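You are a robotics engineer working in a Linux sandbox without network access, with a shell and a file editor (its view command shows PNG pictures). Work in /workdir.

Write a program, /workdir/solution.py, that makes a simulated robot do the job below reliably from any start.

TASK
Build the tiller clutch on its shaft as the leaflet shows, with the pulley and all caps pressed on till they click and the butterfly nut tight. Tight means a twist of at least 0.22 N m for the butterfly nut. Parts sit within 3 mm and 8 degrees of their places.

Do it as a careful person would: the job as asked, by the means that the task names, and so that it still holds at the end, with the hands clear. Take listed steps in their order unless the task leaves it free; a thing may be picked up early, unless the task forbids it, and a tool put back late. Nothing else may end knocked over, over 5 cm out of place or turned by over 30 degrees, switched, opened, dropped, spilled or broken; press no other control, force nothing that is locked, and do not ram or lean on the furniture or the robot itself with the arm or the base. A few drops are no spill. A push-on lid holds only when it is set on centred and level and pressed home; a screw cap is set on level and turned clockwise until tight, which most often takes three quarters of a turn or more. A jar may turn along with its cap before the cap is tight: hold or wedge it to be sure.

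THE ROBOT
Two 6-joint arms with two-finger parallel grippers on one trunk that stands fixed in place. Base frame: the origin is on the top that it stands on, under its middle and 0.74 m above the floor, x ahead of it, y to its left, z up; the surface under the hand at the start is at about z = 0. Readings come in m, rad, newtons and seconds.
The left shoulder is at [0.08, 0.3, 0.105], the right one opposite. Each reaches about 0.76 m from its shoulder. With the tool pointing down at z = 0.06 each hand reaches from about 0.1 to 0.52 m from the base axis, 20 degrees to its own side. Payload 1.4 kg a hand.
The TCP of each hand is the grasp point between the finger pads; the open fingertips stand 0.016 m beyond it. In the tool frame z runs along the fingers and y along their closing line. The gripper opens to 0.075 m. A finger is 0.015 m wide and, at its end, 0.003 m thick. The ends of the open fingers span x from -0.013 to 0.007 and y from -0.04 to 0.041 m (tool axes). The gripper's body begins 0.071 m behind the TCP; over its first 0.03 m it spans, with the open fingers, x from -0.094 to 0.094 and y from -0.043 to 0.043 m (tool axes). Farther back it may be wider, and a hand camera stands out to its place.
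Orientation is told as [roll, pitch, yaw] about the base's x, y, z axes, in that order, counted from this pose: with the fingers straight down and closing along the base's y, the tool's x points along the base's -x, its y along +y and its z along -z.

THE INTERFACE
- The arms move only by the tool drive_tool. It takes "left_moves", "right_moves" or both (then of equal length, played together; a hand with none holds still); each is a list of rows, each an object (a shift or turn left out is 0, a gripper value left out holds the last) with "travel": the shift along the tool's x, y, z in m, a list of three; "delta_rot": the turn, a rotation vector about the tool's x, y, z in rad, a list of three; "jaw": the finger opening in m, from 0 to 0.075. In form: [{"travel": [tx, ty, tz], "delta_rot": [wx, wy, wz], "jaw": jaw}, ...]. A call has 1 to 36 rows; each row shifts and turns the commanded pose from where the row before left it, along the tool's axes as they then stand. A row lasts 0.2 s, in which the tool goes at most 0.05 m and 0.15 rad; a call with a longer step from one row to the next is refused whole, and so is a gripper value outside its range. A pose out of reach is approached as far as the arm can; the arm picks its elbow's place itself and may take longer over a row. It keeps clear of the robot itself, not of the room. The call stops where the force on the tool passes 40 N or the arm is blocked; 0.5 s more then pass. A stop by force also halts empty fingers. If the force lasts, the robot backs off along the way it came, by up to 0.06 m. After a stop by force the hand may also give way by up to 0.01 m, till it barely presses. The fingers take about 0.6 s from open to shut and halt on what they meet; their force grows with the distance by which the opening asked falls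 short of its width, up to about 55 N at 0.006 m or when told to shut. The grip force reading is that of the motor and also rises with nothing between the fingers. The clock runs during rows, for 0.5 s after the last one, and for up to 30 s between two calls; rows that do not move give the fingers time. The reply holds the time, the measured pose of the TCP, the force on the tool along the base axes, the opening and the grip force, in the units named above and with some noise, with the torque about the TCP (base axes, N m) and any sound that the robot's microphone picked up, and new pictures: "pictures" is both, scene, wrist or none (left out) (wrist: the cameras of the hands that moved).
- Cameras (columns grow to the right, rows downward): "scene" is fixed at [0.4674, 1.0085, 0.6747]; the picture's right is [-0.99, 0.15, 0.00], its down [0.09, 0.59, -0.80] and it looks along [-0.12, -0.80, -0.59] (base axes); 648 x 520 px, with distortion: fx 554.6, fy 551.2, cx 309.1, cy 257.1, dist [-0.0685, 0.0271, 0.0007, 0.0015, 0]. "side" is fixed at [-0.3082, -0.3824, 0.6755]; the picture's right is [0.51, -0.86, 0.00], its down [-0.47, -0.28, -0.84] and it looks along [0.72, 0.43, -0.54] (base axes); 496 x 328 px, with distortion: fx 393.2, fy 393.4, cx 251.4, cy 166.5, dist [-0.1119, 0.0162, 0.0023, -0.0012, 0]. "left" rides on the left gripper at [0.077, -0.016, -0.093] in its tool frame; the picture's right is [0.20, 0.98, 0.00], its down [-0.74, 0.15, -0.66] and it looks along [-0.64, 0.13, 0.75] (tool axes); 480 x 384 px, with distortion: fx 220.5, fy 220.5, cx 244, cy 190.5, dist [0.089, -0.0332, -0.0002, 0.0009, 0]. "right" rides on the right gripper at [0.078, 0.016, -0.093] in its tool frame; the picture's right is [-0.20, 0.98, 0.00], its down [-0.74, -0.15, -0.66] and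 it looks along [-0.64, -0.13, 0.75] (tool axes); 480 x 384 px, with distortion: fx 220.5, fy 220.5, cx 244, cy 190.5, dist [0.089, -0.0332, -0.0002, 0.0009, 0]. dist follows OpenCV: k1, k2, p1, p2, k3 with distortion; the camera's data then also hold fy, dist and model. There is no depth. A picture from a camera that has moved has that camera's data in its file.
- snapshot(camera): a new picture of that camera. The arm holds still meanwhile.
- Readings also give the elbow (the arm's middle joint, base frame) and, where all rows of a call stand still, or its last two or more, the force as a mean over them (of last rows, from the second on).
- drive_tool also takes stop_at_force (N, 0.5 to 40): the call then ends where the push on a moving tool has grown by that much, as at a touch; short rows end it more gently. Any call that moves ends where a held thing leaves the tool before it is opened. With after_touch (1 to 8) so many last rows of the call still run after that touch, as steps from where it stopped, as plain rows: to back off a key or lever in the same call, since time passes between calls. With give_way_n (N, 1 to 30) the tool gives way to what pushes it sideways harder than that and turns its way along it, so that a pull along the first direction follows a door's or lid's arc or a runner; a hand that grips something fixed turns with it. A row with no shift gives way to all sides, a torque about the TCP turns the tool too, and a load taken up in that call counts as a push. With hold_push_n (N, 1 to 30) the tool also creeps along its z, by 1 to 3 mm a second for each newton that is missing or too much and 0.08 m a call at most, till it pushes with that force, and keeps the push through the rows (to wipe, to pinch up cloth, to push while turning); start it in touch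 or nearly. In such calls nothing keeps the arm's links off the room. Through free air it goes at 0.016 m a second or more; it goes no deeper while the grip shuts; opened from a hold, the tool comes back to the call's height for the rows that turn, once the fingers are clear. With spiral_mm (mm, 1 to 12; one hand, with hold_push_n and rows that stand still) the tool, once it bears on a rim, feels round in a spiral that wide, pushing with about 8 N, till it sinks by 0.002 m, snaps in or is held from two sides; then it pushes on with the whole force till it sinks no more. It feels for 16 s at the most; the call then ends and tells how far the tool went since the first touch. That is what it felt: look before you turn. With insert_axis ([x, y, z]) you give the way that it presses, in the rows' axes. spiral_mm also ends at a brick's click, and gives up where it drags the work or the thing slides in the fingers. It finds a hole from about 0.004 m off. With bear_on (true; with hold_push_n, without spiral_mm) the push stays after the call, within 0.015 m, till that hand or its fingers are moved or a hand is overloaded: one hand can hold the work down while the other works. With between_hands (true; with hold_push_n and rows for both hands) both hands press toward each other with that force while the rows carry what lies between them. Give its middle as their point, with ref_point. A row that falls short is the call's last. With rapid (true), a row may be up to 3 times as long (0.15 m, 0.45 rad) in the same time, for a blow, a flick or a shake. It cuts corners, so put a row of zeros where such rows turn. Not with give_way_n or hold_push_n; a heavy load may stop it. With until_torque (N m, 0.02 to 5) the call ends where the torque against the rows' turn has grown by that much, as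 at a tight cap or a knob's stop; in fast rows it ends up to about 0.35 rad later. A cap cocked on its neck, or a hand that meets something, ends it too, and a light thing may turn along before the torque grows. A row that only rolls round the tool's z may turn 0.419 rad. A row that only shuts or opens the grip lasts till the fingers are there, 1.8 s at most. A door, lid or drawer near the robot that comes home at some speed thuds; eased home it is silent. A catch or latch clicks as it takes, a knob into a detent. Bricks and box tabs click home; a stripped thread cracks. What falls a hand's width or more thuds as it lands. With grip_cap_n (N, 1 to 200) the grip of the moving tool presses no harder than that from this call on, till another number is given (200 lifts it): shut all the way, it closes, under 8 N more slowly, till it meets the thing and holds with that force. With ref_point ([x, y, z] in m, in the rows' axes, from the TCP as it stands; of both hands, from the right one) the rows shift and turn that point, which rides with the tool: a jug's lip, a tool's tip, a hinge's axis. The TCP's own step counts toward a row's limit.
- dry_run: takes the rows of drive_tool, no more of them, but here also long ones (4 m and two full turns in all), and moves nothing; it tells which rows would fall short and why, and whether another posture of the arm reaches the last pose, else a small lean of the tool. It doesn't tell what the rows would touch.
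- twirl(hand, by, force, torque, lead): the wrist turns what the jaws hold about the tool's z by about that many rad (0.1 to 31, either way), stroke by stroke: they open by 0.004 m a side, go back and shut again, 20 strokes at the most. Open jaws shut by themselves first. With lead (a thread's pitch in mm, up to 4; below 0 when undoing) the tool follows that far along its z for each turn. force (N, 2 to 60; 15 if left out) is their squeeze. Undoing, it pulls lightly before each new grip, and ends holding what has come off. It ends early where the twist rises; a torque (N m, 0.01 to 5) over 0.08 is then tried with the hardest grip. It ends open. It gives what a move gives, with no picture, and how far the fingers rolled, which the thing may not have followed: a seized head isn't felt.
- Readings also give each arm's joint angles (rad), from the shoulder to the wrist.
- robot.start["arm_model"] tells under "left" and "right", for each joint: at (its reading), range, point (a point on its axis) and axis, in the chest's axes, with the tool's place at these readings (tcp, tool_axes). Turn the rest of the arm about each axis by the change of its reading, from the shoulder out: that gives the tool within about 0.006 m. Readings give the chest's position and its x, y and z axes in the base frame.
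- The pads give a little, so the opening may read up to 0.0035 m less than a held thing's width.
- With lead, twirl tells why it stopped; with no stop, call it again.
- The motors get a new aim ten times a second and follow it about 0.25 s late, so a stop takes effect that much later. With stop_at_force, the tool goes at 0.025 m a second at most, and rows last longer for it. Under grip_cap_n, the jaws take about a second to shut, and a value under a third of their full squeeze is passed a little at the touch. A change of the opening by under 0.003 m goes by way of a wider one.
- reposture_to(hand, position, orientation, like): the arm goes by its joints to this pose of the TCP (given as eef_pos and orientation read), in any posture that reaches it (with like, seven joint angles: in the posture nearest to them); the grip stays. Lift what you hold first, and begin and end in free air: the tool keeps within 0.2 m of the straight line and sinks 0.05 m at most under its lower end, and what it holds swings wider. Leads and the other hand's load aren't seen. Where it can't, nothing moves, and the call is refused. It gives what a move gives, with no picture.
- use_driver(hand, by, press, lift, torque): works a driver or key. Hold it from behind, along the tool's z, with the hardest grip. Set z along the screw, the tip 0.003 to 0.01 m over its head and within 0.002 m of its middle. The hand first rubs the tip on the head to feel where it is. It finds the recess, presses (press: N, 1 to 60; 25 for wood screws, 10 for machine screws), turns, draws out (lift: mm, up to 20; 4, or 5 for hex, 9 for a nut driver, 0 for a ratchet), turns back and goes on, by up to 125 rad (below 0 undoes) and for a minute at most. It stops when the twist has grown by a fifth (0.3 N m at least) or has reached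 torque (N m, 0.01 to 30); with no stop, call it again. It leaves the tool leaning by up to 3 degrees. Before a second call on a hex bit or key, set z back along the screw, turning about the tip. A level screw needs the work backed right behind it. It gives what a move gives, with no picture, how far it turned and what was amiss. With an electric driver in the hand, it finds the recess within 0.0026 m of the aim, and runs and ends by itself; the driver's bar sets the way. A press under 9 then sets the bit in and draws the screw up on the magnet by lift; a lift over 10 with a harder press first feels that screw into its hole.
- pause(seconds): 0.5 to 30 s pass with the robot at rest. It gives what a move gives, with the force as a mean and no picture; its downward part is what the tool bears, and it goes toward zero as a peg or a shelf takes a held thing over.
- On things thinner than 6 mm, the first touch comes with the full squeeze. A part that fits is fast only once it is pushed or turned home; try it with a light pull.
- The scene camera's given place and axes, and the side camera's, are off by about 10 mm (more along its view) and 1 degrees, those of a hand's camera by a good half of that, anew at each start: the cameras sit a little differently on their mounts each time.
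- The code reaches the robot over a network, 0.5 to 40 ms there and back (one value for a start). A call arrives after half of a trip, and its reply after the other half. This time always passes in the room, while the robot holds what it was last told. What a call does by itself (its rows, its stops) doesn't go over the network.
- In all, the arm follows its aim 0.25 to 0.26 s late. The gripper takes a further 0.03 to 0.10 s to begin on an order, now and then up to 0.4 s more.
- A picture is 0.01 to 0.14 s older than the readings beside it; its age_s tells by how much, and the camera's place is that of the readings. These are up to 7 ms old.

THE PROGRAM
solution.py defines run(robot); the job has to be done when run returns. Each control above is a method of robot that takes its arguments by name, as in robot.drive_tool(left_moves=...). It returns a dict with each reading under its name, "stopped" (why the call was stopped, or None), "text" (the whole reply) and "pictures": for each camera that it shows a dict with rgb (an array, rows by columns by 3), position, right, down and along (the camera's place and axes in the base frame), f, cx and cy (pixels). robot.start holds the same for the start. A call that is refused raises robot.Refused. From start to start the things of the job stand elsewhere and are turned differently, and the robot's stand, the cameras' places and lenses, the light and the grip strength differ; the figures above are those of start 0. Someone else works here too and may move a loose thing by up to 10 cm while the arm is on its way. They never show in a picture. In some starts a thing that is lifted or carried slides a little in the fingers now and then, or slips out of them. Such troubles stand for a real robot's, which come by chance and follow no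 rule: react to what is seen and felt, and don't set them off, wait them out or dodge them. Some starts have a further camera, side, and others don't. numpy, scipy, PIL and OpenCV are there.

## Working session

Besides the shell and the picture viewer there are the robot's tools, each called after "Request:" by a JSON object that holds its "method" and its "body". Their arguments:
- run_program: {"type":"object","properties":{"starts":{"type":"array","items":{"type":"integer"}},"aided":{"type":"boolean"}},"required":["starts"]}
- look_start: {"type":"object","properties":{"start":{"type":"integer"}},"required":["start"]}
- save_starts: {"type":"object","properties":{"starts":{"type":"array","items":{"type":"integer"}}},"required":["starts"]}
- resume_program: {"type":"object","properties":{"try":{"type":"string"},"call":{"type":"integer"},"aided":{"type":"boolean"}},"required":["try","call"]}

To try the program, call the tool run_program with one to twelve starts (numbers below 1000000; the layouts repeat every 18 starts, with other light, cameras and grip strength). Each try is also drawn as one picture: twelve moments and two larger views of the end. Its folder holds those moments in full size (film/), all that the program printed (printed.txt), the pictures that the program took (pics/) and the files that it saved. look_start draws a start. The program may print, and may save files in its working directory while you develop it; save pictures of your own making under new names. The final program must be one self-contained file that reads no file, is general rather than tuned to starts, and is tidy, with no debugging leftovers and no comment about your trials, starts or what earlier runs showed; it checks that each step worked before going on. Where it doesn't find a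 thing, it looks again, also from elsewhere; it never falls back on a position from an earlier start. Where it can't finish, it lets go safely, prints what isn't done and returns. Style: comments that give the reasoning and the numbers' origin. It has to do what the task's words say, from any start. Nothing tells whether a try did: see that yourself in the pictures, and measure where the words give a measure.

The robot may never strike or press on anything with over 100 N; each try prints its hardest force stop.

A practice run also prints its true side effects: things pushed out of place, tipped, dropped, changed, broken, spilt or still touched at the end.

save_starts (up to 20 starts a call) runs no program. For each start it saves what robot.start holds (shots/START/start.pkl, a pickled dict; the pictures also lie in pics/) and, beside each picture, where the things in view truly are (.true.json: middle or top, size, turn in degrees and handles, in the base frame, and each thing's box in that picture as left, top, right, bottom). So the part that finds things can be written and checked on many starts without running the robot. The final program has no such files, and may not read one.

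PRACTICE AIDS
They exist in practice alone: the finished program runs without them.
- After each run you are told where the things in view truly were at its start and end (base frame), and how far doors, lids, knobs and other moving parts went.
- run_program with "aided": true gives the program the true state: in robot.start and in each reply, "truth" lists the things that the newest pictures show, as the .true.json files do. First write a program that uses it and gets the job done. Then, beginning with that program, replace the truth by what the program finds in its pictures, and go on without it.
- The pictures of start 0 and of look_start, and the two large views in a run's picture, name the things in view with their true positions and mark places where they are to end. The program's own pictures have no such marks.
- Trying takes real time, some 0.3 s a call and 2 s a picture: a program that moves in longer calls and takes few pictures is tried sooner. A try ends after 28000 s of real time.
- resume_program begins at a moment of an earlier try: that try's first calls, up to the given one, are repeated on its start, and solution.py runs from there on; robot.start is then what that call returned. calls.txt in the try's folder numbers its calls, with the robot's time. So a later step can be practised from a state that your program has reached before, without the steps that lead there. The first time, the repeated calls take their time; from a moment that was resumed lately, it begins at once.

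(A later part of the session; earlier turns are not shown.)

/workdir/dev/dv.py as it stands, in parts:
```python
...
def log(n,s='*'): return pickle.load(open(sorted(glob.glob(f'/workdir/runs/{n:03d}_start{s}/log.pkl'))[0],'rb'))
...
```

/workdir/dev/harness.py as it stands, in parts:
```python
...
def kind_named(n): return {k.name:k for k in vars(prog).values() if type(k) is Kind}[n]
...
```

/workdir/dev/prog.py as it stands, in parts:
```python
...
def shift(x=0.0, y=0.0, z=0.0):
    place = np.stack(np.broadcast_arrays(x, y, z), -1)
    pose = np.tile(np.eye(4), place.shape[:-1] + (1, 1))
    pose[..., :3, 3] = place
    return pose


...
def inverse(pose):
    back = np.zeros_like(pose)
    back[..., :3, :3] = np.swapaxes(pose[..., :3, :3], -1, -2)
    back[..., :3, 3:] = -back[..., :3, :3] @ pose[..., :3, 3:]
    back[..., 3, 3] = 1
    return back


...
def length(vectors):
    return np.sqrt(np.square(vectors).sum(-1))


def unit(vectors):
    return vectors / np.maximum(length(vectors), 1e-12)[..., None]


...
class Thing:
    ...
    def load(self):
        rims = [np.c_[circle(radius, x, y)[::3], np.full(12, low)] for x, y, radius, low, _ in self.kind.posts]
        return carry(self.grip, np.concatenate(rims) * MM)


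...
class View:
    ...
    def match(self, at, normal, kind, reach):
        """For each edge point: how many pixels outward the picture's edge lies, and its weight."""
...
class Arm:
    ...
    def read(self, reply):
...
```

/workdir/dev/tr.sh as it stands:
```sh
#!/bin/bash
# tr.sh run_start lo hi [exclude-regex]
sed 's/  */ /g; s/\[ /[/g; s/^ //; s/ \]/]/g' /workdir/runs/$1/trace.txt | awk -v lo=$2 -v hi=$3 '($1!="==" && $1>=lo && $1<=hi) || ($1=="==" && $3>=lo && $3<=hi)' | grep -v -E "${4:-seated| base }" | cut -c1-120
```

```bash
cd /workdir/dev && bash tr.sh 051_start123 150 250 | tail -42; echo; bash tr.sh 051_start123 385 510 | cut -c1-100
```

```text
150 fed [0.5 -0.5 1.] [1.4 -0.5 1.3] T[421 22 64] y-156 t0
157 fed [0.5 -0.9 1.3] [2.5 -1.7 1.8] T[421 21 64] y-156 t0
164 fed [1. -0.3 1.3] [1.9 -1.7 2.4] T[421 21 64] y-156 t0
170 fed [1.7 0.5 1.4] [0.3 -1.6 2.] T[421 22 64] y-157 t1
177 fed [1.5 0.7 1.3] [1. -1.5 2.4] T[421 22 64] y-157 t1
183 fed [1.8 1. 1.2] [1.2 -1.8 1.6] T[421 22 64] y-157 t1
189 fed [1.7 1.2 1.2] [1.8 -1.9 2.] T[421 22 64] y-157 t1
196 fed [0.8 -0.1 1.2] [2.4 -2.5 1.6] T[421 22 65] y-157 t1
203 fed [0.3 -0.4 1.4] [3.3 -2.6 2.2] T[421 22 65] y-157 t0
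210 fed [0.1 -0.6 1.3] [3.1 -1.5 1.1] T[421 22 65] y-157 t0
216 fed [0.1 -0.8 1.3] [2.5 -0.9 3.2] T[421 21 64] y-157 t0
223 fed [0.2 -1.2 1.2] [2.8 -1.3 2.9] T[421 21 64] y-157 t0
230 fed [0.4 -1.3 1.4] [3.4 -1.4 1.9] T[421 21 65] y-157 t1
237 fed [0.5 -1.4 1.] [0.8 0. 3.3] T[421 21 64] y-157 t1
243 fed [1.7 -1.6 5.3] [2.1 -0.4 2.] T[421 20 69] y-157 t1
244 ! Trying again, as the pin cap doesn't go on.
249 down [0.4 0.3 0.4] [0.1 1. 8.4] T[184 0 5] y173 t2

386 grip [-1.7 0.3 0.8 0. 0.4 -0.3] 0.69 T[606 112 69] y-36 t1
386 wide [-2.3 0.1 1.2 -0. 1.3 0.3] 0.65 T[606 112 69] y-36 t1
389 grip [-0.1 0. -0.1 -0. 0.2 -0.3] 0.73 T[446 8 161] y-27 t2
389 wide [-0.9 -0.1 0.4 -0.1 1.2 0.4] 0.66 T[446 8 161] y-27 t2
403 fed [-0.3 0.1 1.2] [1.6 -0.9 -0.9] T[449 5 72] y-27 t1
== ck 406 pulley 666
406 plan pulley right 6.1 0.8 [0.69 -0.19] 
411 confirm [0.8 -0.4 0. 0. 0. 1.] 1.23 T[697 -191 9] y75 t0
417 closed [-0.1 -1.7 0.2] 0.0548 T[697 -191 9] y75 t0
419 grip [3.5 0. -2.5 -0. -0.3 -0.] 0.69 T[696 -190 52] y75 t0
419 wide [6.2 -0.1 -5.3 0.1 5.1 -0.] 0.66 T[696 -190 52] y75 t0
422 grip [0.4 0. -0.1 -0.1 -0.3 -0.] 0.66 T[445 1 153] y105 t0
422 wide [1.7 -0.2 2.1 -0. 0.4 -0.1] 0.75 T[445 1 153] y105 t0
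430 fed [0.9 0.4 22.] [0.4 0.2 1.1] T[446 2 105] y105 t1
432 fed [1.2 1.2 21.9] [0.4 0.3 2.7] T[447 2 105] y105 t1
434 fed [2.2 0.1 21.9] [0. -0.1 1.4] T[447 2 105] y105 t1
436 fed [1.4 1.9 21.7] [0.3 -0.9 1.6] T[447 3 104] y105 t1
438 fed [1.2 2.8 21.5] [0.9 0.7 2.8] T[447 3 104] y105 t1
440 fed [-2.4 -0. 23.5] [1.7 1.7 0.9] T[444 1 106] y105 t1
443 fed [0.4 -0.7 21.2] [-1.9 -1. 1.7] T[446 1 104] y105 t2
445 fed [0.4 -0.9 22.1] [0.8 1.7 1.3] T[445 1 105] y106 t1
448 fed [3.4 1. 20.6] [-0.2 0.6 3.1] T[449 3 104] y105 t2
450 fed [1.7 0.4 21.6] [0.9 0. 2.5] T[447 2 104] y105 t1
453 fed [2.4 2.8 20.5] [0.7 -0.2 1.3] T[449 3 104] y105 t2
455 fed [1. 2.5 21.6] [0.1 0.4 0.9] T[447 3 104] y105 t1
457 fed [1. 3.4 21.7] [0.2 0.4 2.4] T[447 4 104] y105 t2
459 fed [-1.9 1.3 22.1] [2.1 1.4 1.5] T[444 2 104] y105 t2
461 fed [-3.6 -0.4 23.2] [0.7 1. 1.8] T[442 0 106] y105 t1
463 fed [-3.8 -2.4 23.6] [0.3 1.2 -0.4] T[442 -1 106] y105 t1
466 fed [0.8 0.2 21.3] [0.6 0.2 2.4] T[446 2 104] y105 t2
468 fed [-0.4 -3.4 23.3] [-0.2 1.8 1.1] T[445 -1 106] y106 t1
471 fed [3.3 0.5 21.7] [-0.5 0.1 3.5] T[449 2 104] y105 t2
473 fed [3.2 0.3 21.7] [-1.6 -0.1 2.7] T[448 3 104] y106 t2
474 ! Trying again, as the pulley doesn't go on.
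479 down [0.2 0.2 -1.1] [-1.6 -1.3 2.6] T[260 -5 9] y125 t1
482 plan pulley left 3.9 0.4 [0.26 0.] 
487 confirm [4. -5.2 0. 0. 0. -0.1] 1.27 T[260 -5 9] y125 t0
490 closed [-0.4 -1.1 -0.3] 0.0548 T[259 -5 9] y125 t0
492 grip [0.5 0.2 0.2 -0.1 -0.1 0.] 0.83 T[259 -3 51] y125 t1
492 wide [0.7 0.2 0.1 -0.1 -0.2 0.1] 0.83 T[259 -3 51] y125 t1
495 grip [-0.3 -0.1 0.2 -0.1 -0.2 0.1] 0.85 T[447 5 145] y175 t1
495 wide [-0.3 -0.1 0.2 -0.1 -0.3 0.] 0.85 T[447 5 145] y175 t1
501 fed [-1.1 0.1 1.9] [-1.1 0.6 1.4] T[449 5 81] y175 t1
== ck 505 top washer 810
505 plan top washer left 3.8 0.4 [0.34 0.14] 
509 confirm [-4.7 1.1 0. 0. 0. 0.5] 1.07 T[348 148 23] y4 t0
```

```bash
cd /workdir/dev && bash tr.sh 051_start123 90 145 | cut -c1-100; echo; bash tr.sh 051_start119 250 282 XX | cut -c1-100; echo;  bash tr.sh 051_start120 440 547 | cut -c1-100 | head -24;  python3 - <<'E'
import pickle,numpy as np
L=pickle.load(open('/workdir/runs/051_start119/log.pkl','rb'))
for r in L[268:281]:
    t=[t for t in r.get('truth',[]) if 'pulley' in t['name']]
    s=[k[:-6] for k in r['args'] if k.endswith('_moves')]
    if s: s=s[0]; print(r['n'],s,len(r['args'][s+'_moves']),r[s+'_eef_pos'],r[s+'_opening'],r[s+'_contact_force'],r.get('heard'),t and (t[0]['centre'],t[0].get('tilt')))
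print(t)
E
```

```text
91 grip [0.2 -0.5 0.2 -0.2 0.4 0.1] 0.82 T[217 -93 49] y-74 t0
91 wide [-0.2 -0.5 1. -0.2 1.4 -0.] 0.85 T[217 -93 49] y-74 t0
94 grip [-0.1 -0.1 0.2 -0.1 0.3 0.1] 0.81 T[466 -16 85] y-56 t1
94 wide [-0.5 -0.1 0.9 -0.1 1.5 0.] 0.85 T[466 -16 85] y-56 t1
100 fed [0.5 -0. -0.7] [2.3 -2.2 0.9] T[467 -19 52] y-56 t0
== ck 103 pin cap 210
103 plan pin cap left 3.1 0.3 [0.13 -0.03] 
107 confirm [-1.1 2. 0. 0. 0. 0.1] 0.98 T[133 -27 5] y155 t0
110 closed [1.1 -1.9 -0.2] 0.0128 T[131 -27 5] y154 t1
112 grip [0.7 0. 1.2 0. -0. -0.] 0.91 T[134 -28 51] y154 t2
112 wide [0.6 -0. 1.4 -0. -1.5 -0.] 0.92 T[134 -28 51] y154 t2
115 grip [-0.3 -0.1 0.1 0. -0. -0.] 0.84 T[421 21 88] y-156 t1
115 wide [14.7 -0.7 -22.6 -0.1 -6.1 -0.1] 0.55 T[421 21 88] y-156 t1
118 fed [0.5 -0.9 0.4] [0.1 -0.2 2.9] T[421 21 64] y-156 t1
125 fed [0.4 -0.7 0.5] [1.2 -1.3 6.2] T[421 22 64] y-156 t1
131 fed [1.5 0.5 1.3] [1. -1.5 3.5] T[421 22 64] y-157 t1
137 fed [1.7 0.9 1.2] [1.6 -2.2 3.8] T[421 22 64] y-157 t1
143 fed [0.8 -0.5 1.3] [1.5 0. 2.4] T[421 22 64] y-156 t0

251 fed [0.3 0.1 -1.] [-0.3 -1.6 -4.2] T[305 50 71] y-66 t1
251 seated [0.3 0.1 -1.] T[305 50 71] y-66 t1
== ck 254 pulley 438
254 plan pulley right 3.5 0.3 [0.42 -0.28] 
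258 confirm [-0.3 0.6 0. 0. 0. -0.3] 1.23 T[424 -274 9] y-19 t0
261 closed [-0.5 -0.7 -1.] 0.054 T[424 -275 9] y-19 t0
263 grip [0.2 -0.1 0.8 -0.5 -0.2 0.1] 0.79 T[423 -275 49] y-19 t0
263 wide [0.5 -0.1 0.7 -0.5 -0.4 0.1] 0.79 T[423 -275 49] y-19 t0
266 grip [-0.1 -0.1 0. -0.4 -0.1 0.] 0.75 T[303 47 147] y41 t1
266 wide [0.2 -0.1 -0.1 -0.4 -0.3 0.] 0.75 T[303 47 147] y41 t1
266 base [0.6 -0.3 0.7 0.1 0.1 -0.1] 0.65 
273 fed [0.3 1.2 0.4] [0.8 1.4 2.9] T[305 50 82] y41 t1
275 seated [-0.3 1.1 -0.4] T[304 50 81] y41 t1
== ck 278 top washer 476
278 plan top washer left 3.7 0.3 [0.38 0.17] 

440 plan thread cap right 5.0 0.7 [0.65 -0.09] 
445 confirm [-5.9 -2.3 0. 0. 0. 1.7] 0.94 T[644 -96 7] y-44 t0
451 closed [1.9 -0.4 0.1] 0.0139 T[645 -97 7] y-44 t0
453 grip [3.4 -0.2 -0.1 0. 0.1 -0.] 0.77 T[645 -96 59] y-44 t1
453 wide [1.3 -0.2 0.1 -0. 3.4 -0.] 0.82 T[645 -96 59] y-44 t1
456 grip [0.5 -0.1 -0.1 0. 0.1 -0.1] 0.8 T[394 56 147] y-75 t0
456 wide [-1. -0.1 -0. 0. 3.1 -0.1] 0.85 T[394 56 147] y-75 t0
458 fed [-0.1 0.7 8.2] [-0.3 1.3 2.9] T[393 58 131] y-74 t1
461 fed [0.7 -0.4 8.3] [0.8 1.3 3.5] T[394 57 131] y-75 t1
464 fed [1.5 0.6 8.] [0.7 1.6 2.2] T[395 57 131] y-74 t1
467 fed [1.3 0.8 7.7] [-0.2 0.9 4.8] T[395 58 131] y-75 t1
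470 fed [0.5 2.1 8.] [1.3 2.2 4.1] T[394 59 131] y-75 t1
473 fed [-1.9 -1.1 7.9] [0.5 1. 3.] T[392 55 131] y-75 t1
476 fed [-1. -1.5 8.] [0.4 1.9 3.7] T[393 56 131] y-75 t1
479 fed [0.2 -0.2 8.] [-1.2 -0.9 1.6] T[394 57 131] y-75 t1
482 fed [2.6 -2. 8.1] [1. 1.6 4.1] T[397 54 131] y-75 t1
485 fed [2.6 1.4 7.8] [0.9 1.6 5.3] T[396 59 131] y-75 t1
488 fed [2.6 4.2 8.4] [2.6 2.7 2.8] T[396 61 131] y-75 t1
491 fed [-0. 1.1 8.1] [0.6 1.2 2.8] T[394 58 131] y-75 t1
494 fed [-1.2 2.6 8.] [1.1 1.4 3.7] T[392 59 131] y-75 t1
497 fed [-1.8 0.9 8.2] [1.5 3.5 2.9] T[392 57 131] y-75 t2
500 fed [-4.1 0.9 7.4] [-0.3 1.4 2.5] T[389 58 130] y-75 t0
503 fed [-1.9 -1.2 8.2] [0.1 2.4 2.8] T[392 56 131] y-75 t1
506 fed [-0.9 -2.2 8.1] [0.5 1.5 3.3] T[393 55 131] y-75 t1
268 right 5 [0.3046, 0.0523, 0.141] 0.054 [1.6, 2.8, 0.3] None ([0.304, 0.048, 0.127], 1)
269 right 5 [0.3042, 0.0531, 0.1317] 0.054 [0.8, 1.8, 0.1] None ([0.304, 0.048, 0.118], 1)
270 right 5 [0.3048, 0.0538, 0.1239] 0.054 [1.1, 1.7, -0.4] None ([0.305, 0.049, 0.111], 1)
271 right 5 [0.3041, 0.0551, 0.1143] 0.054 [0.1, 0.6, 0.3] None ([0.305, 0.05, 0.101], 1)
272 right 5 [0.3035, 0.0558, 0.1046] 0.054 [2.3, 2.6, 0.0] None ([0.305, 0.05, 0.091], 1)
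273 right 4 [0.3047, 0.0552, 0.0951] 0.054 [0.8, 1.4, 2.9] None ([0.305, 0.05, 0.082], 1)
274 right 5 [0.3034, 0.0553, 0.0928] 0.054 [-1.1, -1.4, 6.7] snap ([0.304, 0.05, 0.081], 1)
275 right 5 [0.3034, 0.0557, 0.0944] 0.054 [-0.3, -0.9, -1.4] None ([0.304, 0.05, 0.081], 1)
276 right 3 [0.3033, 0.0558, 0.0948] 0.054 [-0.2, -0.6, -0.6] pop ([0.304, 0.05, 0.081], 1)
277 right 3 [0.3035, 0.0558, 0.0949] 0.0638 [-1.1, 0.5, -0.9] None ([0.305, 0.05, 0.081], 0)
278 right 7 [0.3057, 0.0543, 0.1684] 0.0638 [-1.3, -2.7, -2.1] None ([0.305, 0.05, 0.081], 0)
279 right 18 [0.2125, -0.4013, 0.3069] 0.0638 [0.7, 0.8, -0.3] None ([0.305, 0.05, 0.081], 0)
280 left 3 [0.2094, 0.4022, 0.3067] 0.0428 [0.2, 1.3, 1.0] None ([0.305, 0.05, 0.081], 0)
[{'name': 'belt pulley', 'centre': [0.305, 0.05, 0.081], 'size': [0.056, 0.056, 0.018], 'yaw': 40.0, 'tilt': 0, 'foot_top_z': [0.072, 0.09]}]
```

```bash
cd /workdir/dev && cat nv.py | head -20; cat > lf.py <<'E'
import pickle,sys,numpy as np
run,lo,hi,name=sys.argv[1],int(sys.argv[2]),int(sys.argv[3]),sys.argv[4]
L=pickle.load(open(f'/workdir/runs/{run}/log.pkl','rb'))
for r in L:
    if not lo<=r.get('n',0)<=hi: continue
    s=[k[:-6] for k in r['args'] if k.endswith('_moves')]
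    if s and 'clock' in r:
        s=s[0]; t=sorted([t for t in r.get('truth',[]) if name in t['name']],key=lambda t:np.linalg.norm(np.subtract(t['centre'],r[s+'_eef_pos'])))
        print(r['n'],s[0],len(r['args'][s+'_moves']),(np.array(r[s+'_eef_pos'])*1000).round(1),r[s+'_opening'],r.get(s+'_mean force',r[s+'_contact_force']),r[s+'_wrist_torque'],r.get('heard') or '',t and (t[0]['centre'],t[0].get('tilt')))
E
python3 lf.py 051_start123 116 131 'pin cap'
```

```text
from dv import *
# usage: nv.py run_start tag lo hi
N=[]
for d in sys.argv[1].split(','):
    for f in sorted(glob.glob(f'/workdir/runs/{d}/notes.pkl')): N+=pickle.load(open(f,'rb'))
tag=sys.argv[2] if len(sys.argv)>2 else 'all'; lo,hi=(int(sys.argv[3]),int(sys.argv[4])) if len(sys.argv)>4 else (0,1e9)
ims=[n[6] for n in N if (tag=='all' or n[1] in tag) and lo<=n[0]<=hi]; grid(ims[:60],min(10,len(ims)))
116 l 4 [416.1  18.2  87.5] 0.0128 [0.3, -0.6, 0.7] [0.02, 0.02, 0.05]  ([0.42, 0.023, 0.072], 1)
117 l 4 [417.2  17.3  79.9] 0.0128 [1.6, -1.7, 2.4] [0.0, 0.02, -0.04]  ([0.421, 0.021, 0.064], 1)
118 l 2 [416.4  16.7  79.2] 0.0128 [0.1, -0.2, 2.9] [0.03, -0.01, 0.0]  ([0.421, 0.021, 0.064], 1)
119 l 5 [416.5  17.1  77.7] 0.0128 [-0.92, 0.42, 8.37] [0.03, 0.0, 0.01]  ([0.421, 0.021, 0.064], 1)
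120 l 4 [416.6  17.4  75.6] 0.0128 [-0.78, 0.84, 14.77] [0.03, 0.08, 0.0]  ([0.421, 0.021, 0.063], 1)
121 l 4 [416.1  17.3  74.2] 0.0128 [-1.29, 0.97, 21.77] [0.02, 0.12, 0.01]  ([0.421, 0.021, 0.063], 1)
122 l 8 [417.1  17.4  78.4] 0.0128 [-1.64, 0.65, 2.1] [0.02, -0.02, -0.01]  ([0.421, 0.021, 0.063], 1)
123 l 3 [417.2  17.6  87.8] 0.0128 [-0.3, 0.0, -0.7] [0.0, 0.0, 0.03]  ([0.421, 0.022, 0.072], 1)
124 l 4 [417.7  18.4  80. ] 0.0128 [1.5, -0.7, 2.2] [0.03, 0.02, 0.02]  ([0.421, 0.022, 0.064], 1)
125 l 2 [416.4  17.   79.5] 0.0128 [1.2, -1.3, 6.2] [0.04, 0.03, -0.04]  ([0.421, 0.022, 0.064], 1)
126 l 4 [416.8  17.5  77.7] 0.0128 [0.28, -0.05, 8.78] [0.01, -0.01, -0.04]  ([0.421, 0.021, 0.064], 1)
127 l 4 [416.2  17.   75.7] 0.0128 [-0.57, 0.81, 15.04] [0.01, 0.11, -0.03]  ([0.421, 0.021, 0.063], 1)
128 l 4 [415.6  17.   74.2] 0.0128 [-1.0, 0.88, 21.8] [0.07, 0.12, 0.01]  ([0.421, 0.021, 0.063], 1)
129 l 8 [417.4  17.7  78.5] 0.0128 [-0.44, 0.65, 2.49] [0.03, -0.02, 0.02]  ([0.421, 0.021, 0.063], 1)
130 l 4 [416.1  17.8  84.8] 0.0128 [-1.6, 0.9, -0.9] [-0.02, 0.01, -0.01]  ([0.421, 0.022, 0.069], 1)
131 l 4 [418.1  19.   80. ] 0.0128 [1.0, -1.5, 3.5] [0.05, 0.04, 0.04]  ([0.421, 0.022, 0.064], 1)
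```

```bash
cd /workdir/dev && cat drill.py; cat dv.py | head -60; cat ../src/60_room.py
```

```text
from chaos import *
def limited(b,step,n=300):
    rec=S['rec']; n0=rec.n; find=Bench.find; look=Bench.look_at
    def f(self,*a):
        if rec.n>n0+n: raise TimeoutError
        return find(self,*a)
    def l(self,*a):
        if rec.n>n0+n: raise TimeoutError
        return look(self,*a)
    Bench.find,Bench.look_at=f,l
    try: part=fit_part(b,step); print(step.kind.name,'ok',n0,rec.n-n0,end='; '); return part
    except (TimeoutError,Setback) as e: print(step.kind.name,'FAIL',n0,rec.n,str(e)[:9],end='; ')
    finally: Bench.find,Bench.look_at=find,look
def topple(b,step):
    plan=choose_grasp(b,step); e=Errand(b,step,plan); e.take(); th=plan.thing; arm=e.arm
    spots=free_spots(b,th,th.kind,5).reshape(-1,4,4); poses=(shift(z=.018)@spots@th.kind.middle)[:,None]@turn(Y,np.array([-1.2,-1,-.8,.8,1,1.2]))@inverse(th.kind.middle)
    c=table_strain(b,arm,th,e.hold,poses@inverse(th.grip))-20*lean_of(poses); pose=poses[np.unravel_index(c.argmin(),c.shape)]
    e.set_down(pose); b.forget(th); b.dropped=th.kind
def body(b):
    prog.print=quiet
    for step in STEPS[2:8]:
        ck(b,step.kind.name)
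        if step.kind is PULLEY: b.find(PULLEY); b.loose(PULLEY)[0].kind=PULLEY_UPSIDE_DOWN; b.dropped=PULLEY
        if step.kind is NUT: S['kind']=NUT.name; b.find(NUT); topple(b,step)
        limited(b,step,300 if step.kind is PULLEY else 160)
import sys; sys.path.insert(0,'/workdir/dev')
import build
if "solution" not in " ".join(f.filename for f in __import__("traceback").extract_stack()): build.build()
from prog import *
import prog, pickle, json, glob, time
np.set_printoptions(precision=2,suppress=True,linewidth=190)
K6=np.r_[[1000]*3,[1/DEG]*3]
def start(s): return pickle.load(open(f'/workdir/shots/{s}/start.pkl','rb'))
def truth(s):
    T={}
    for f in glob.glob(f'/workdir/shots/{s}/pics/*.true.json'):
        for t in json.load(open(f))['things']: T[t['name'],tuple(t['centre'])]=t
    return list(T.values())
def log(n,s='*'): return pickle.load(open(sorted(glob.glob(f'/workdir/runs/{n:03d}_start{s}/log.pkl'))[0],'rb'))
def grid(ims,n,name='a'):
    h=max(i.shape[0] for i in ims); w=max(i.shape[1] for i in ims)
    ims=[np.pad(i if i.ndim==3 else np.dstack([i]*3),((0,h-i.shape[0]),(0,w-i.shape[1]),(0,0))) for i in ims]
    while len(ims)%n: ims.append(ims[0]*0)
    cv2.imwrite(f'/workdir/view/{name}.png',np.vstack([np.hstack(ims[i:i+n]) for i in range(0,len(ims),n)])[:,:,::-1])
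def crop(v,items,size=240,pad=1.25,text='',flip=True,box=None):
    U=[v.pixels(p,v.edges(s,p)[:,:3]) for s,p in items]
    if not len(U[0]): return np.zeros((size,size,3),np.uint8)
    u=np.clip(U[0],0,v.rgb.shape[1::-1]) if box is None else box; c=(u.min(0)+u.max(0))/2; k=max(12,np.ptp(u,axis=0).max())*pad/size*(-1 if flip else 1)
    im=cv2.warpAffine(v.rgb,np.array([[k,0,c[0]-k*size/2],[0,k,c[1]-k*size/2]]),(size,size),flags=cv2.INTER_CUBIC|cv2.WARP_INVERSE_MAP)
    for uv,col in zip(U,[(0,255,0),(255,0,255),(0,255,255),(255,255,255)]):
        if len(uv):
          for a in (uv[v.shows(uv)]-c)/k+size/2: cv2.circle(im,tuple(np.round(a*8).astype(int).tolist()),4,col,-1,cv2.LINE_AA,3)
    cv2.putText(im,text,(2,12),0,.4,(0,0,0),3); cv2.putText(im,text,(2,12),0,.4,(255,255,255),1)
    return im
def plot(series,w=1200,h=200,name='a',x=None):
    ims=[]
    for S in series:
        S=np.asarray(S,float).reshape(len(S),-1); im=np.full((h,w,3),255,np.uint8); lo,hi=np.nanmin(S),np.nanmax(S)+1e-9; st=10**np.floor(np.log10((hi-lo)/3)); st*=5 if (hi-lo)/st>16 else 2 if (hi-lo)/st>8 else 1
        fy=lambda v:h-8-(v-lo)/(hi-lo)*(h-16); xs=40+np.arange(len(S))*(w-50)/len(S)
        for v in np.arange(np.ceil(lo/st),hi/st)*st: cv2.line(im,(0,int(fy(v))),(w,int(fy(v))),(215,)*3); cv2.putText(im,f'{v:.4g}',(0,int(fy(v))+3),0,.35,(0,0,0))
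        for i in range(0,len(S),10): cv2.line(im,(int(xs[i]),0),(int(xs[i]),h),(215,)*3); cv2.putText(im,str(i if x is None else x[i]),(int(xs[i]),h-1),0,.3,(0,0,0))
        for c,col in zip(S.T,[(255,0,0),(0,160,0),(0,0,255),(220,160,0),(200,0,200),(0,180,180)]):
            P=np.int32(np.c_[xs,fy(c)]); cv2.polylines(im,[P],False,col,1,cv2.LINE_AA); [cv2.circle(im,tuple(p.tolist()),2,col,-1) for p in P]
        im[0]=0; ims.append(im)
    grid(ims,1,name)
# --------------------------------------------------------------------------------------------
# Keeping clear. The arms are sets of balls; all else is boxes with rounded upright edges.
# --------------------------------------------------------------------------------------------

Solid = namedtuple("Solid", "pose half rounding")

# On free moves the soft arm strays up to 12 mm from its path.
TRAVEL_GAP = 0.02


def box(pose, xs, ys, zs):
    """A box between these limits (mm) in the frame pose."""
    limits = np.array([xs, ys, zs]) * MM
    return Solid(pose @ shift(*limits.mean(1)), np.ptp(limits, axis=1) / 2, 0.0)


def cylinder(pose, x, y, radius, low, high):
    return box(pose, (x, x), (y, y), (low, high))._replace(rounding=radius * MM)


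def distance_to(solid, points):
    beyond = abs(carry(inverse(solid.pose), points)) - solid.half
    sideways = length(np.maximum(beyond[:, :2], 0)) + np.minimum(beyond[:, :2].max(1), 0) - solid.rounding
    beyond = np.c_[sideways, beyond[:, Z]]
    return length(np.maximum(beyond, 0)) + np.minimum(beyond.max(1), 0)


def mast_solids(daring):
    """The mast that leans back between the arms."""
    return [
        cylinder(np.eye(4), 0, 0, 52 - daring / 4, 0, 35),
        cylinder(np.eye(4), 0, 0, 42 - daring, 0, 90),
        cylinder(shift(z=0.07) @ turn(Y, -MAST_LEAN), 0, 0, 28 - daring, 0, 700),
    ]


MAST_LEAN = 17 * DEG


def slab(top):
    """The table, and all over it up to this height (mm)."""
    return box(np.eye(4), (-2000, 2000), (-2000, 2000), (-1000, top))


def foot_solids(arm):
    """An arm's foot and its plate, as large as the robot's own guard against itself takes them."""
    foot = FEET[arm.side]
    return [cylinder(foot, 0, 0, 70 - arm.link.daring, -105, 22), box(foot, (-45, 45), (-112, 112), (-105, -45))]


def bench_solids(base):
    """The wall and its lamp. The base is bolted to the bench, so they are measured from it."""
    lamp = base @ shift(0.25, -0.33, 0.4) @ turn(Y, -62 * DEG)
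    return [
        box(base, (440, 1500), (-2000, 2000), (0, 2000)),
        cylinder(lamp, 0, 0, 100, -30, 65),
        box(base, (260, 440), (-420, -240), (305, 470)),
    ]


def leaflet_solids(leaflet, spare):
    """The sheet and its foot, with so many mm to spare."""
    sides = (-210 - spare, 210 + spare)
    return [
        box(leaflet @ SHEET, sides, (-3, SHEET_HEIGHT + 3), (-4 - 1.5 * spare, 0.7 * spare)),
        box(leaflet, sides, (-97, 97), (0, 8)),
    ]


def link_balls(arm, opening):
    """For each link, balls (x, y, z, radius) that cover it with some 5 mm to spare.

    The fingers get nothing to spare, since they have to go close to things.
    """
    upper = [(0, 0, z, 46) for z in (20, 70, 120, 170, 220)] + [(0, 0, 264, 54)]
    fore = [(-35, 0, 30, 50)] + [(-60, 0, z, 42) for z in (65, 100, 135, 170, 205)]
    wrist = [(0, 0, 0, 49), (0, 0, 37, 40), (-50, 0, 45, 38), (-68, 0, 74, 46)]
    hand = [(0, 0, z, 35) for z in (0, 28, 56)]
    side = np.sign(arm.mount[Y, 3])
    tool = [(x, y, -76, 18) for x in (-82, -58, -33, -8) for y in (-33, -11, 11, 33)]
    tool += [(x, side * (6 + x / 8), -114, 14) for x in (0, 22, 44, 66)] + [(89, side * 18, -107, 23)]
    sections = finger_corners(opening, np.array([14.4, 10, 5, 0, -7, -14, -22, -31, -42, -55]))[0] / MM
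    for (front, inner, z), (_, outer, _), (back, _, _), _ in sections:
        radius = (outer - inner) / 2
        for x in np.linspace(front - radius, back + radius, 2 + int((front - back) / max(12, 3 * radius))):
            tool += [(x, sign * (inner + radius), z, radius) for sign in (1, -1)]
    return [np.array(balls) * MM for balls in (upper, fore, wrist, hand, tool)]


# Where the balls of the tool and of its fingers begin, in the list of all.
TOOL_BALLS, FINGER_BALLS = 19, 40


def balls_at(arm, q, opening, load=()):
    """The centres (posture, ball, xyz) and radii of an arm's balls; load is points in the tool's frame."""
    balls = link_balls(arm, opening)
    balls[-1] = np.r_[balls[-1], np.c_[np.reshape(load, (-1, 3)), np.zeros(len(load))]]
    centres = [carry(frame, own[:, :3]) for frame, own in zip(arm.frames(np.reshape(q, (-1, 6))), balls)]
    return np.concatenate(centres, 1), np.concatenate(balls)[:, 3]


def gaps(arm, q, solids, opening, load=(), enough=0.04, alone=False):
    """How far each ball stays from the solids and, unless alone, the other arm, up to enough."""
    centres, radii = balls_at(arm, q, opening, load)
    points, sizes = centres.reshape(-1, 3), np.tile(radii, len(centres))
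    gap = np.full(len(points), enough)
    other = next(one for one in arm.link.arms if one is not arm)
    for solid in solids + foot_solids(other):
        reach = abs(solid.pose[:3, :3]) @ (solid.half + [solid.rounding, solid.rounding, 0]) + enough
        near = np.arange(len(points))
        for axis in (Z, Y, X):
            near = near[abs(points[near, axis] - solid.pose[axis, 3]) < reach[axis] + sizes[near]]
        gap[near] = np.minimum(gap[near], distance_to(solid, points[near]) - sizes[near])
    others, other_radii = balls_at(other, other.q, other.opening)
    near = np.flatnonzero(((points > others.min(1) - 0.15) & (points < others.max(1) + 0.15)).all(1))
    for size in () if alone else (0.025, 0.055):
        tree = cKDTree(others[0][(other_radii > 0.025) == (size > 0.025)])
        gap[near] = np.minimum(gap[near], tree.query(points[near], distance_upper_bound=0.15)[0] - size - sizes[near])
    gap = gap.reshape(centres.shape[:2])
    # The shoulder stays where it is, whatever is near it.
    gap[:, 0] = enough
    # The hand must also keep off its own upper arm and the foot under it.
    hand = centres[:, 16:]
    foot = np.min([distance_to(solid, hand.reshape(-1, 3)) for solid in foot_solids(arm)], 0).reshape(hand.shape[:2])
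    axis = centres[:, 5:6] - centres[:, :1]
    share = np.clip(((hand - centres[:, :1]) * axis).sum(-1) / np.square(axis).sum(-1), 0, 1)
    upper = length(hand - centres[:, :1] - share[..., None] * axis) - radii[0]
    gap[:, 16:] = np.minimum(gap[:, 16:], np.minimum(foot, upper) - radii[16:])
    return gap


def route(arm, goal, solids, load=(), margin=TRAVEL_GAP):
    """Postures that lead clear of everything to the goal: the shortest way through a random net.

    Where an end lies closer to something than the margin, the way has to lead away from it.
    """
    opening = max(arm.opening, arm.jaw)
    ends = np.array([arm.q, goal])
    end_gaps = gaps(arm, ends, solids, opening, load)

    def clear(q):
        need = end_gaps - 2 * MM + 0.03 * abs(q[:, None] - ends).max(-1, keepdims=True)
        able = leeway(q) > min(leeway(ends).min(), 0.05) - 0.01
        return able & (gaps(arm, q, solids, opening, load) >= np.minimum(margin, need.min(1))).all(1)

    if clear(densely(ends, 0.03)).all():
        return ends[1:]
    # The likeliest ways out of a tight place are straight up and straight back.
    tools, far = arm.frames(ends)[-1], np.array([[0.02], [0.05], [0.09], [0.14]])
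    back = unit((FEET[arm.side] - tools)[:, :2, 3]).T[:, None]
    exits = arm.solve(np.r_[shift(z=far) @ tools, shift(*far * back) @ tools]).reshape(-1, 6)
    random = np.random.default_rng(0)
    for count, scatter in ((60, 0.25), (120, 0.6)):
        share = np.clip(random.uniform(-0.4, 1.4, (count, 1)), 0, 1)
        nodes = ends[0] + share * (ends[1] - ends[0])
        nodes[:, 1:5] += random.uniform(0, 1, (count, 1)) ** 2 * (TUCKED - nodes)[:, 1:5]
        nodes += random.normal(size=nodes.shape) * random.uniform(0, scatter, (count, 1))
        nodes = np.r_[exits, nodes]
        nodes = nodes[leeway(nodes) > 0.08]
        nodes = np.r_[ends, nodes[clear(nodes) & (nodes[:, 2] < 2.9) & (nodes[:, 2] > 0.5)]]
        cost, proven = length((nodes[:, None] - nodes) * JOINT_COSTS) + 0.05, set()
        while np.isfinite((found := dijkstra(cost, indices=1, return_predecessors=True))[0][0]):
            path = [0]
            while path[-1] != 1:
                path.append(found[1][path[-1]])
            for a, b in zip(path, path[1:]):
                if (a, b) not in proven and not clear(densely(nodes[[a, b]], 0.03)).all():
                    cost[a, b] = cost[b, a] = np.inf
                    break
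                proven.add((a, b))
            else:
                return nodes[path[1:]]
    if margin > TRAVEL_GAP / 2:
        return route(arm, goal, solids, load, margin / 2)
    raise Setback(f"the {arm.side} arm finds no clear way")


# Drawn in and up: the hand passes over the leaflet, and stays within 0.25 m of the arm's foot.
TUCKED = np.array([0, -0.55, 1.55, 1.4, 0, 0])
JOINT_COSTS = np.array([1, 1, 0.8, 0.6, 0.5, 0.4])
```

```bash
cd /workdir/dev && python3 - <<'E'
import pickle,glob
for f in sorted(glob.glob('/workdir/runs/04[0-9]*/log.pkl')):
    try: L=pickle.load(open(f,'rb'))
    except Exception as e: continue
    h=[(r.get('n'),r['heard']) for r in L if r.get('heard') and ('pop' in r['heard'] or 'snap' in r['heard'])]
    if any('pop' in x for _,x in h): print(f[14:-8],h)
E
```

```text
045_start13 [(139, 'snap'), (173, 'snap'), (208, 'pop')]
```

```bash
cd /workdir/dev && cat chaos.py; cat ../src/50_finding.py | sed -n 1,50p; grep "== ck" ../runs/051_start1*/trace.txt | grep "drum\|pulley"
```

```text
from drops import *
def quiet(*a): print(S['rec'].n,'!',*a,file=S['f'],flush=True)
def body(b,p=1.,only=None):
    rng=np.random.default_rng(int(b.base[0,3]*1e6)); travel=Bench.travel; todo=[]; prog.print=quiet
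    def t(self,arm,goal,held=None,margin=TRAVEL_GAP):
        if held and todo: todo.pop(); slip_in_next(arm,rng)
        try: travel(self,arm,goal,held,margin)
        except Setback as e:
            if 'emul' in str(e):
                x=true_of(self,held.kind.upright,[t for t in self.things if t is not held]); s=x and f"r{round(length(x['centre'][:2]-b.base[:2,3])*1000)} z{round(x['centre'][2]*1000)} t{x['tilt']}"
                quiet('DROPPED',s,x and x['centre']); print(S['rec'].n,held.kind.name,s,end=' ')
            raise
        finally: self.link.__dict__.pop('call',0)
    Bench.travel=t
    try:
        for step in STEPS:
            for _ in step.seats:
                todo[:]=[1]*(rng.random()<p and (not only or step.kind in only)); ck(b,step.kind.name); n=S['rec'].n
                try: part=fit_part(b,step); print('ok',S['rec'].n-n,end='; ')
                except Setback as e:
                    quiet('GAVE UP',e); print('FAIL',str(e)[:8],S['rec'].n,end='; ')
                    if step.kind in (DRUM,NUT): return
                    for th in b.loose(step.kind): b.things.remove(th)
                    break
                if step.kind is NUT: S['kind']=NUT.name; tighten(b,part,step)
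        print('clicks',b.link.clicks)
    finally: Bench.travel=travel; prog.print=say
# --------------------------------------------------------------------------------------------
# Finding things on the table.
# --------------------------------------------------------------------------------------------


def tints(view):
    """Log brightness, warmth (red over blue) and redness (red over green), against the table's.

    The table is the bluest large area of any picture, and its hue is even through shadows, so
    it takes out each camera's exposure and colour cast.
    """
    red, green, blue = np.moveaxis(np.log(cv2.GaussianBlur(np.float32(view.rgb), (0, 0), 0.7) + 8), 2, 0)
    tint = np.dstack([(red + green) / 2, red - blue, red - green])
    some = cv2.blur(tint, (7, 7))[::4, ::4][view.clear[::4, ::4] > 0]
    some = some[some[:, 0] >= min(np.log(55), some[:, 0].max())]
    return tint - np.median(some[some[:, 1] < np.percentile(some[:, 1], 3) + 0.12], 0)


def base_guesses(view):
    """The likeliest places of the base: a grey plate with table round it and a white label."""
    cell = 4 * MM
    x, y = np.meshgrid(np.arange(0, 0.9, cell), np.arange(-0.7, 0.7, cell), indexing="ij")
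    pixels = view.pixels(np.eye(4), np.dstack([x, y, 0 * x + 8 * MM]))
    bright, warm, _ = np.moveaxis(sample(tints(view), pixels), 2, 0)
    seen = view.shows(pixels)
    table = seen & (warm < 0.1) & (bright > -0.7)
    grey = seen & (warm > 0.1) & (warm < 0.6) & (bright > -0.9) & (bright < 0.2)
    white = seen & (warm > 0.1) & (bright > 0.15)
    steps = np.arange(-32, 33) * cell / MM
    yaws = np.arange(0, 360, 7.5) * DEG
    scores = []
    for yaw in yaws:
        ahead = steps[:, None] * np.cos(yaw) + steps * np.sin(yaw)
        aside = steps * np.cos(yaw) - steps[:, None] * np.sin(yaw)
        beyond = np.maximum(abs(ahead) - 70, abs(aside) - 75)
        label = (abs(ahead + 61) < 8) & (abs(aside) < 42)
        zones = ((table, abs(beyond - 10) < 7), (grey, (abs(beyond + 11) < 9) & ~label), (white, label))
        shares = [cv2.filter2D(np.float32(mask), -1, np.float32(zone) / zone.sum()) for mask, zone in zones]
        scores.append(shares[0] * shares[1] * (0.3 + shares[2]))
    scores = np.array(scores)
    for _ in range(2):
        k, i, j = np.unravel_index(scores.argmax(), scores.shape)
        if scores[k, i, j] > 0.05:
            yield flat(x[i, j], y[i, j], yaws[k])
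        scores[:, np.hypot(x - x[i, j], y - y[i, j]) < 0.08] = 0


def seek_base(view, guess, doubt, shape=base_shape):
    """Fits the base where the guess may be some centimetres and degrees off."""
    poses = guess @ flat(*combinations(*[np.arange(-42, 43, 3) * MM] * 2, np.arange(-9, 10, 3) * DEG))
../runs/051_start115/trace.txt:== ck 234 drum 402
../runs/051_start115/trace.txt:== ck 259 pulley 436
../runs/051_start119/trace.txt:== ck 229 drum 403
../runs/051_start119/trace.txt:== ck 254 pulley 438
../runs/051_start120/trace.txt:== ck 245 drum 441
../runs/051_start120/trace.txt:== ck 270 pulley 475
../runs/051_start123/trace.txt:== ck 375 drum 625
../runs/051_start123/trace.txt:== ck 406 pulley 666
```

```bash
cd /workdir/dev && cat > t70.py <<'E'
from full import *
import re
R=[]
for f in sorted(glob.glob('/workdir/runs/0[45]*/notes.pkl')):
    d=f[:-9]
    if '048_' in d: continue
    N=pickle.load(open(f,'rb')); T={}
    for l in open(d+'trace.txt'):
        m=re.match(r'\s*(\d+) grip .*T\[\s*(-?\d+)\s+(-?\d+)\s+(-?\d+)\]',l)
        if m: T[int(m[1])]=np.array([int(m[i]) for i in (2,3,4)])/1000
    first=None
    for i,n in enumerate(N):
        if n[1]!='grip' or n[0] not in T: continue
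        B=[x for x in N[i:i+3] if x[0]==n[0] and x[1]=='base']
        if not B: first=n; continue
        if first is None or first[2]!=n[2]: continue
        k=kind_named(n[2]); C=B[0][3]@inverse(B[0][4])
        use=n[4] if n[5]/k.par>.6 else n[3]
        mid=(C@use@k.middle)[:3,3]; s=mid-n[7][:3,3]; el=np.arcsin(-s[2]/length(s))/DEG
        a=unit(np.cross(n[8][:3,1],[0,0,1])); a*=np.sign(a@s)
        a1=unit(np.cross(first[8][:3,1],[0,0,1])); a1*=np.sign(a1@(first[3]-first[7])[:3,3])
        mv=((first[4]-first[3])@k.middle)[:3,3]; mv2=((use-n[3])@k.middle)[:3,3]
        R.append((n[2],el,(T[n[0]]-mid)@a*1000,(T[n[0]]-mid)[2]*1000,(mv@a1+mv2@a)*1000,(mv+mv2)[2]*1000,d[14:-1],first[0]))
pickle.dump(R,open('t70.pkl','wb'))
for k in sorted({r[0] for r in R}):
    for lo,hi in((-9,15),(15,25),(25,35),(35,90)):
        A=np.array([r[2:6] for r in R if r[0]==k and lo<=r[1]<hi and abs(r[2])<12])
        if len(A): print(f'{k[:10]:10}',lo,len(A),'err',A[:,0].mean().round(1),A[:,0].std().round(1),'| nofit',(A[:,0]+A[:,2]).mean().round(1),(A[:,0]+A[:,2]).std().round(1),'| z',A[:,1].mean().round(1),A[:,1].std().round(1))
E
python3 t70.py
```

```text
bearing sl -9 1 err 2.2 0.0 | nofit 1.9 0.0 | z 1.9 0.0
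bearing sl 15 2 err 3.1 0.8 | nofit 2.6 0.1 | z 0.7 0.0
bearing sl 25 4 err 4.3 0.5 | nofit 2.3 0.9 | z -1.1 1.2
bearing sl 35 11 err 1.8 1.6 | nofit 1.5 1.8 | z 0.7 1.8
butterfly  15 2 err -0.2 0.5 | nofit 2.2 1.0 | z 1.0 0.3
butterfly  25 5 err 1.2 1.4 | nofit 2.5 1.3 | z 0.6 0.4
butterfly  35 9 err 4.1 1.9 | nofit 3.9 1.9 | z -0.2 1.2
drum       15 1 err 0.8 0.0 | nofit -1.0 0.0 | z 0.6 0.0
drum       25 5 err 1.5 0.9 | nofit 0.7 1.0 | z 0.4 0.5
drum       35 11 err 1.7 1.2 | nofit 1.3 1.5 | z 1.1 0.6
pin cap    15 1 err -3.1 0.0 | nofit -3.4 0.0 | z 0.7 0.0
pin cap    25 17 err 1.3 1.3 | nofit 1.3 1.4 | z 0.3 0.4
pin cap    35 38 err 0.8 1.7 | nofit 0.9 1.8 | z 0.6 0.6
pulley     -9 6 err -2.1 3.1 | nofit -0.3 0.6 | z 1.0 1.1
pulley     15 1 err -0.5 0.0 | nofit 0.4 0.0 | z 0.7 0.0
pulley     25 5 err 1.2 1.3 | nofit 1.1 1.5 | z 0.0 0.9
pulley     35 7 err 2.3 1.2 | nofit 2.5 1.4 | z 0.6 0.4
shoe       -9 1 err 2.3 0.0 | nofit 4.8 0.0 | z 1.0 0.0
shoe       15 6 err -3.0 2.6 | nofit -3.0 2.1 | z 0.5 0.2
shoe       25 17 err 1.0 4.0 | nofit 1.0 4.0 | z 0.9 0.4
shoe       35 54 err 1.7 4.2 | nofit 2.0 4.2 | z 1.0 0.4
thread cap -9 5 err -2.9 1.9 | nofit -2.9 1.5 | z 0.6 1.2
thread cap 15 2 err 1.5 1.0 | nofit 0.9 0.8 | z 0.6 0.1
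thread cap 25 3 err -0.9 1.6 | nofit 1.1 0.9 | z 1.9 0.2
thread cap 35 7 err 1.5 1.1 | nofit 1.3 1.0 | z 0.9 0.6
thrust was 15 2 err 2.6 0.9 | nofit 4.0 1.4 | z 0.8 0.6
thrust was 25 5 err 1.5 1.1 | nofit 1.7 1.4 | z 0.4 0.5
thrust was 35 10 err 2.2 1.0 | nofit 2.1 1.2 | z 0.5 0.6
top washer 25 7 err 2.9 1.3 | nofit 4.3 2.4 | z 0.2 0.5
top washer 35 10 err 3.1 1.4 | nofit 3.3 1.4 | z -0.1 0.7
```

```bash
cd /workdir/dev && python3 - <<'E'
s=open('t70.py').read()
s=s.replace("    first=None\n","""    first=None; S0=[]; kd=''
    for l in open(d+'trace.txt'):
        if ' plan ' in l: kd=l
        m=re.match(r'\\s*(\\d+) seated .*T\\[\\s*(-?\\d+)\\s+(-?\\d+)\\s+(-?\\d+)\\]',l)
        if m and 'shoe' not in kd and 'pin' not in kd: S0.append([int(m[2]),int(m[3])])
    if len(S0)<3: continue
    S0=np.median(S0,0)/1000
""")
s=s.replace("C=B[0][3]@inverse(B[0][4])","C=shift(*(S0-B[0][3][:2,3]))@B[0][3]@inverse(B[0][4])")
open('t70.py','w').write(s)
E
python3 t70.py | grep -v shoe
```

```text
bearing sl -9 1 err -0.5 0.0 | nofit -0.8 0.0 | z 1.9 0.0
bearing sl 15 2 err -0.0 0.7 | nofit -0.6 0.2 | z 0.7 0.0
bearing sl 25 6 err 0.9 1.9 | nofit -0.3 1.0 | z -0.1 1.7
bearing sl 35 9 err -0.2 0.8 | nofit -0.6 0.8 | z 0.4 1.9
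butterfly  15 2 err -1.8 0.3 | nofit 0.6 0.8 | z 1.0 0.3
butterfly  25 6 err -0.0 1.2 | nofit 1.1 0.9 | z 0.6 0.4
butterfly  35 8 err 1.0 1.1 | nofit 0.7 0.8 | z -0.3 1.2
drum       15 1 err -0.9 0.0 | nofit -2.7 0.0 | z 0.6 0.0
drum       25 7 err -1.2 0.6 | nofit -2.0 0.8 | z 0.6 0.7
drum       35 9 err -0.9 0.8 | nofit -1.3 1.1 | z 1.1 0.5
pin cap    15 1 err -2.6 0.0 | nofit -2.9 0.0 | z 0.7 0.0
pin cap    25 14 err -0.7 0.7 | nofit -0.9 1.0 | z 0.2 0.4
pin cap    35 32 err -0.7 0.6 | nofit -0.6 0.8 | z 0.7 0.7
pulley     -9 6 err -3.6 3.0 | nofit -1.9 0.5 | z 1.0 1.1
pulley     15 1 err -1.9 0.0 | nofit -1.0 0.0 | z 0.7 0.0
pulley     25 5 err -1.1 0.6 | nofit -1.3 0.8 | z 0.0 0.9
pulley     35 7 err -1.0 0.8 | nofit -0.8 1.3 | z 0.6 0.4
thread cap -9 4 err -3.7 2.5 | nofit -3.1 1.2 | z 0.5 1.3
thread cap 15 2 err -0.7 0.4 | nofit -1.4 0.3 | z 0.6 0.1
thread cap 25 4 err -2.8 1.4 | nofit -1.3 0.5 | z 1.5 0.7
thread cap 35 6 err -1.1 0.8 | nofit -1.4 0.6 | z 1.0 0.6
thrust was 15 2 err -0.2 0.0 | nofit 1.2 0.5 | z 0.8 0.6
thrust was 25 7 err -0.3 0.7 | nofit 0.2 0.5 | z 0.6 0.5
thrust was 35 8 err 0.4 0.2 | nofit 0.0 0.8 | z 0.4 0.6
top washer 25 8 err 0.5 1.2 | nofit 1.8 2.2 | z 0.2 0.5
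top washer 35 9 err 0.5 1.1 | nofit 0.6 0.8 | z -0.1 0.7
```

```bash
cd /workdir/dev && cat > t71.py <<'E'
import pickle,glob,numpy as np
for f in sorted(glob.glob('/workdir/runs/0[345]*/log.pkl')):
    if f[14:17] in('047','048','049') or f[14:17]<'033': continue
    try: L=pickle.load(open(f,'rb'))
    except Exception: continue
    last={}; since={}; out=[]
    for r in L:
        s=[k[:-6] for k in r.get('args',{}) if k.endswith('_moves')]
        if not s or 'clock' not in r: continue
        s=s[0]; rows=r['args'][s+'_moves']; jaw=rows[-1].get('jaw'); o=r[s+'_opening']; p=last.get(s)
        if p and p[0]!=0 and jaw==0: since[s]=(r['n'],r['clock'])
        st='left the tool' in str(r['stopped'])
        if p and p[0]==0 and jaw==0 and p[1]>.008 and (o<p[1]-.005 or st) and not p[3] and s in since:
            out.append(f"w{p[1]*1000:.0f}>{o*1000:.0f} c{r['n']-since[s][0]} {r['clock']-since[s][1]:.0f}s {'ST' if st else 'sil'}")
        last[s]=(jaw,o,r[s+'_eef_pos'],st)
    if out: print(f[14:-8].replace('_start','/'),'; '.join(out))
E
python3 t71.py
```

```text
033/54 w38>26 c1 3s ST
033/56 w37>26 c1 6s ST
033/59 w37>25 c1 1s ST
033/60 w63>0 c1 2s sil; w38>24 c1 3s ST; w24>3 c1 4s ST
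033/61 w38>26 c1 6s ST
033/63 w37>25 c1 4s ST; w38>25 c1 6s ST
033/69 w29>0 c3 4s ST; w16>3 c1 5s sil; w16>3 c1 5s sil
042/72 w38>25 c1 5s ST
042/73 w24>17 c1 6s sil; w23>3 c1 5s sil
042/82 w24>3 c1 6s sil
042/85 w37>24 c1 6s ST
043/76 w18>0 c3 6s ST; w63>54 c58 78s sil; w54>0 c59 79s ST; w63>0 c3 5s ST
044/7 w63>0 c1 2s ST
045/13 w63>0 c1 2s ST
045/7 w63>0 c1 2s sil
045/86 w31>22 c1 1s ST; w34>21 c1 1s ST; w32>17 c1 6s sil; w36>16 c1 5s sil
045/88 w63>0 c1 2s ST; w34>25 c2 4s sil; w14>0 c3 4s ST; w14>0 c65 95s ST
051/115 w37>26 c1 1s ST
051/119 w36>23 c1 5s ST; w36>22 c1 5s ST
051/123 w37>29 c1 4s ST
```

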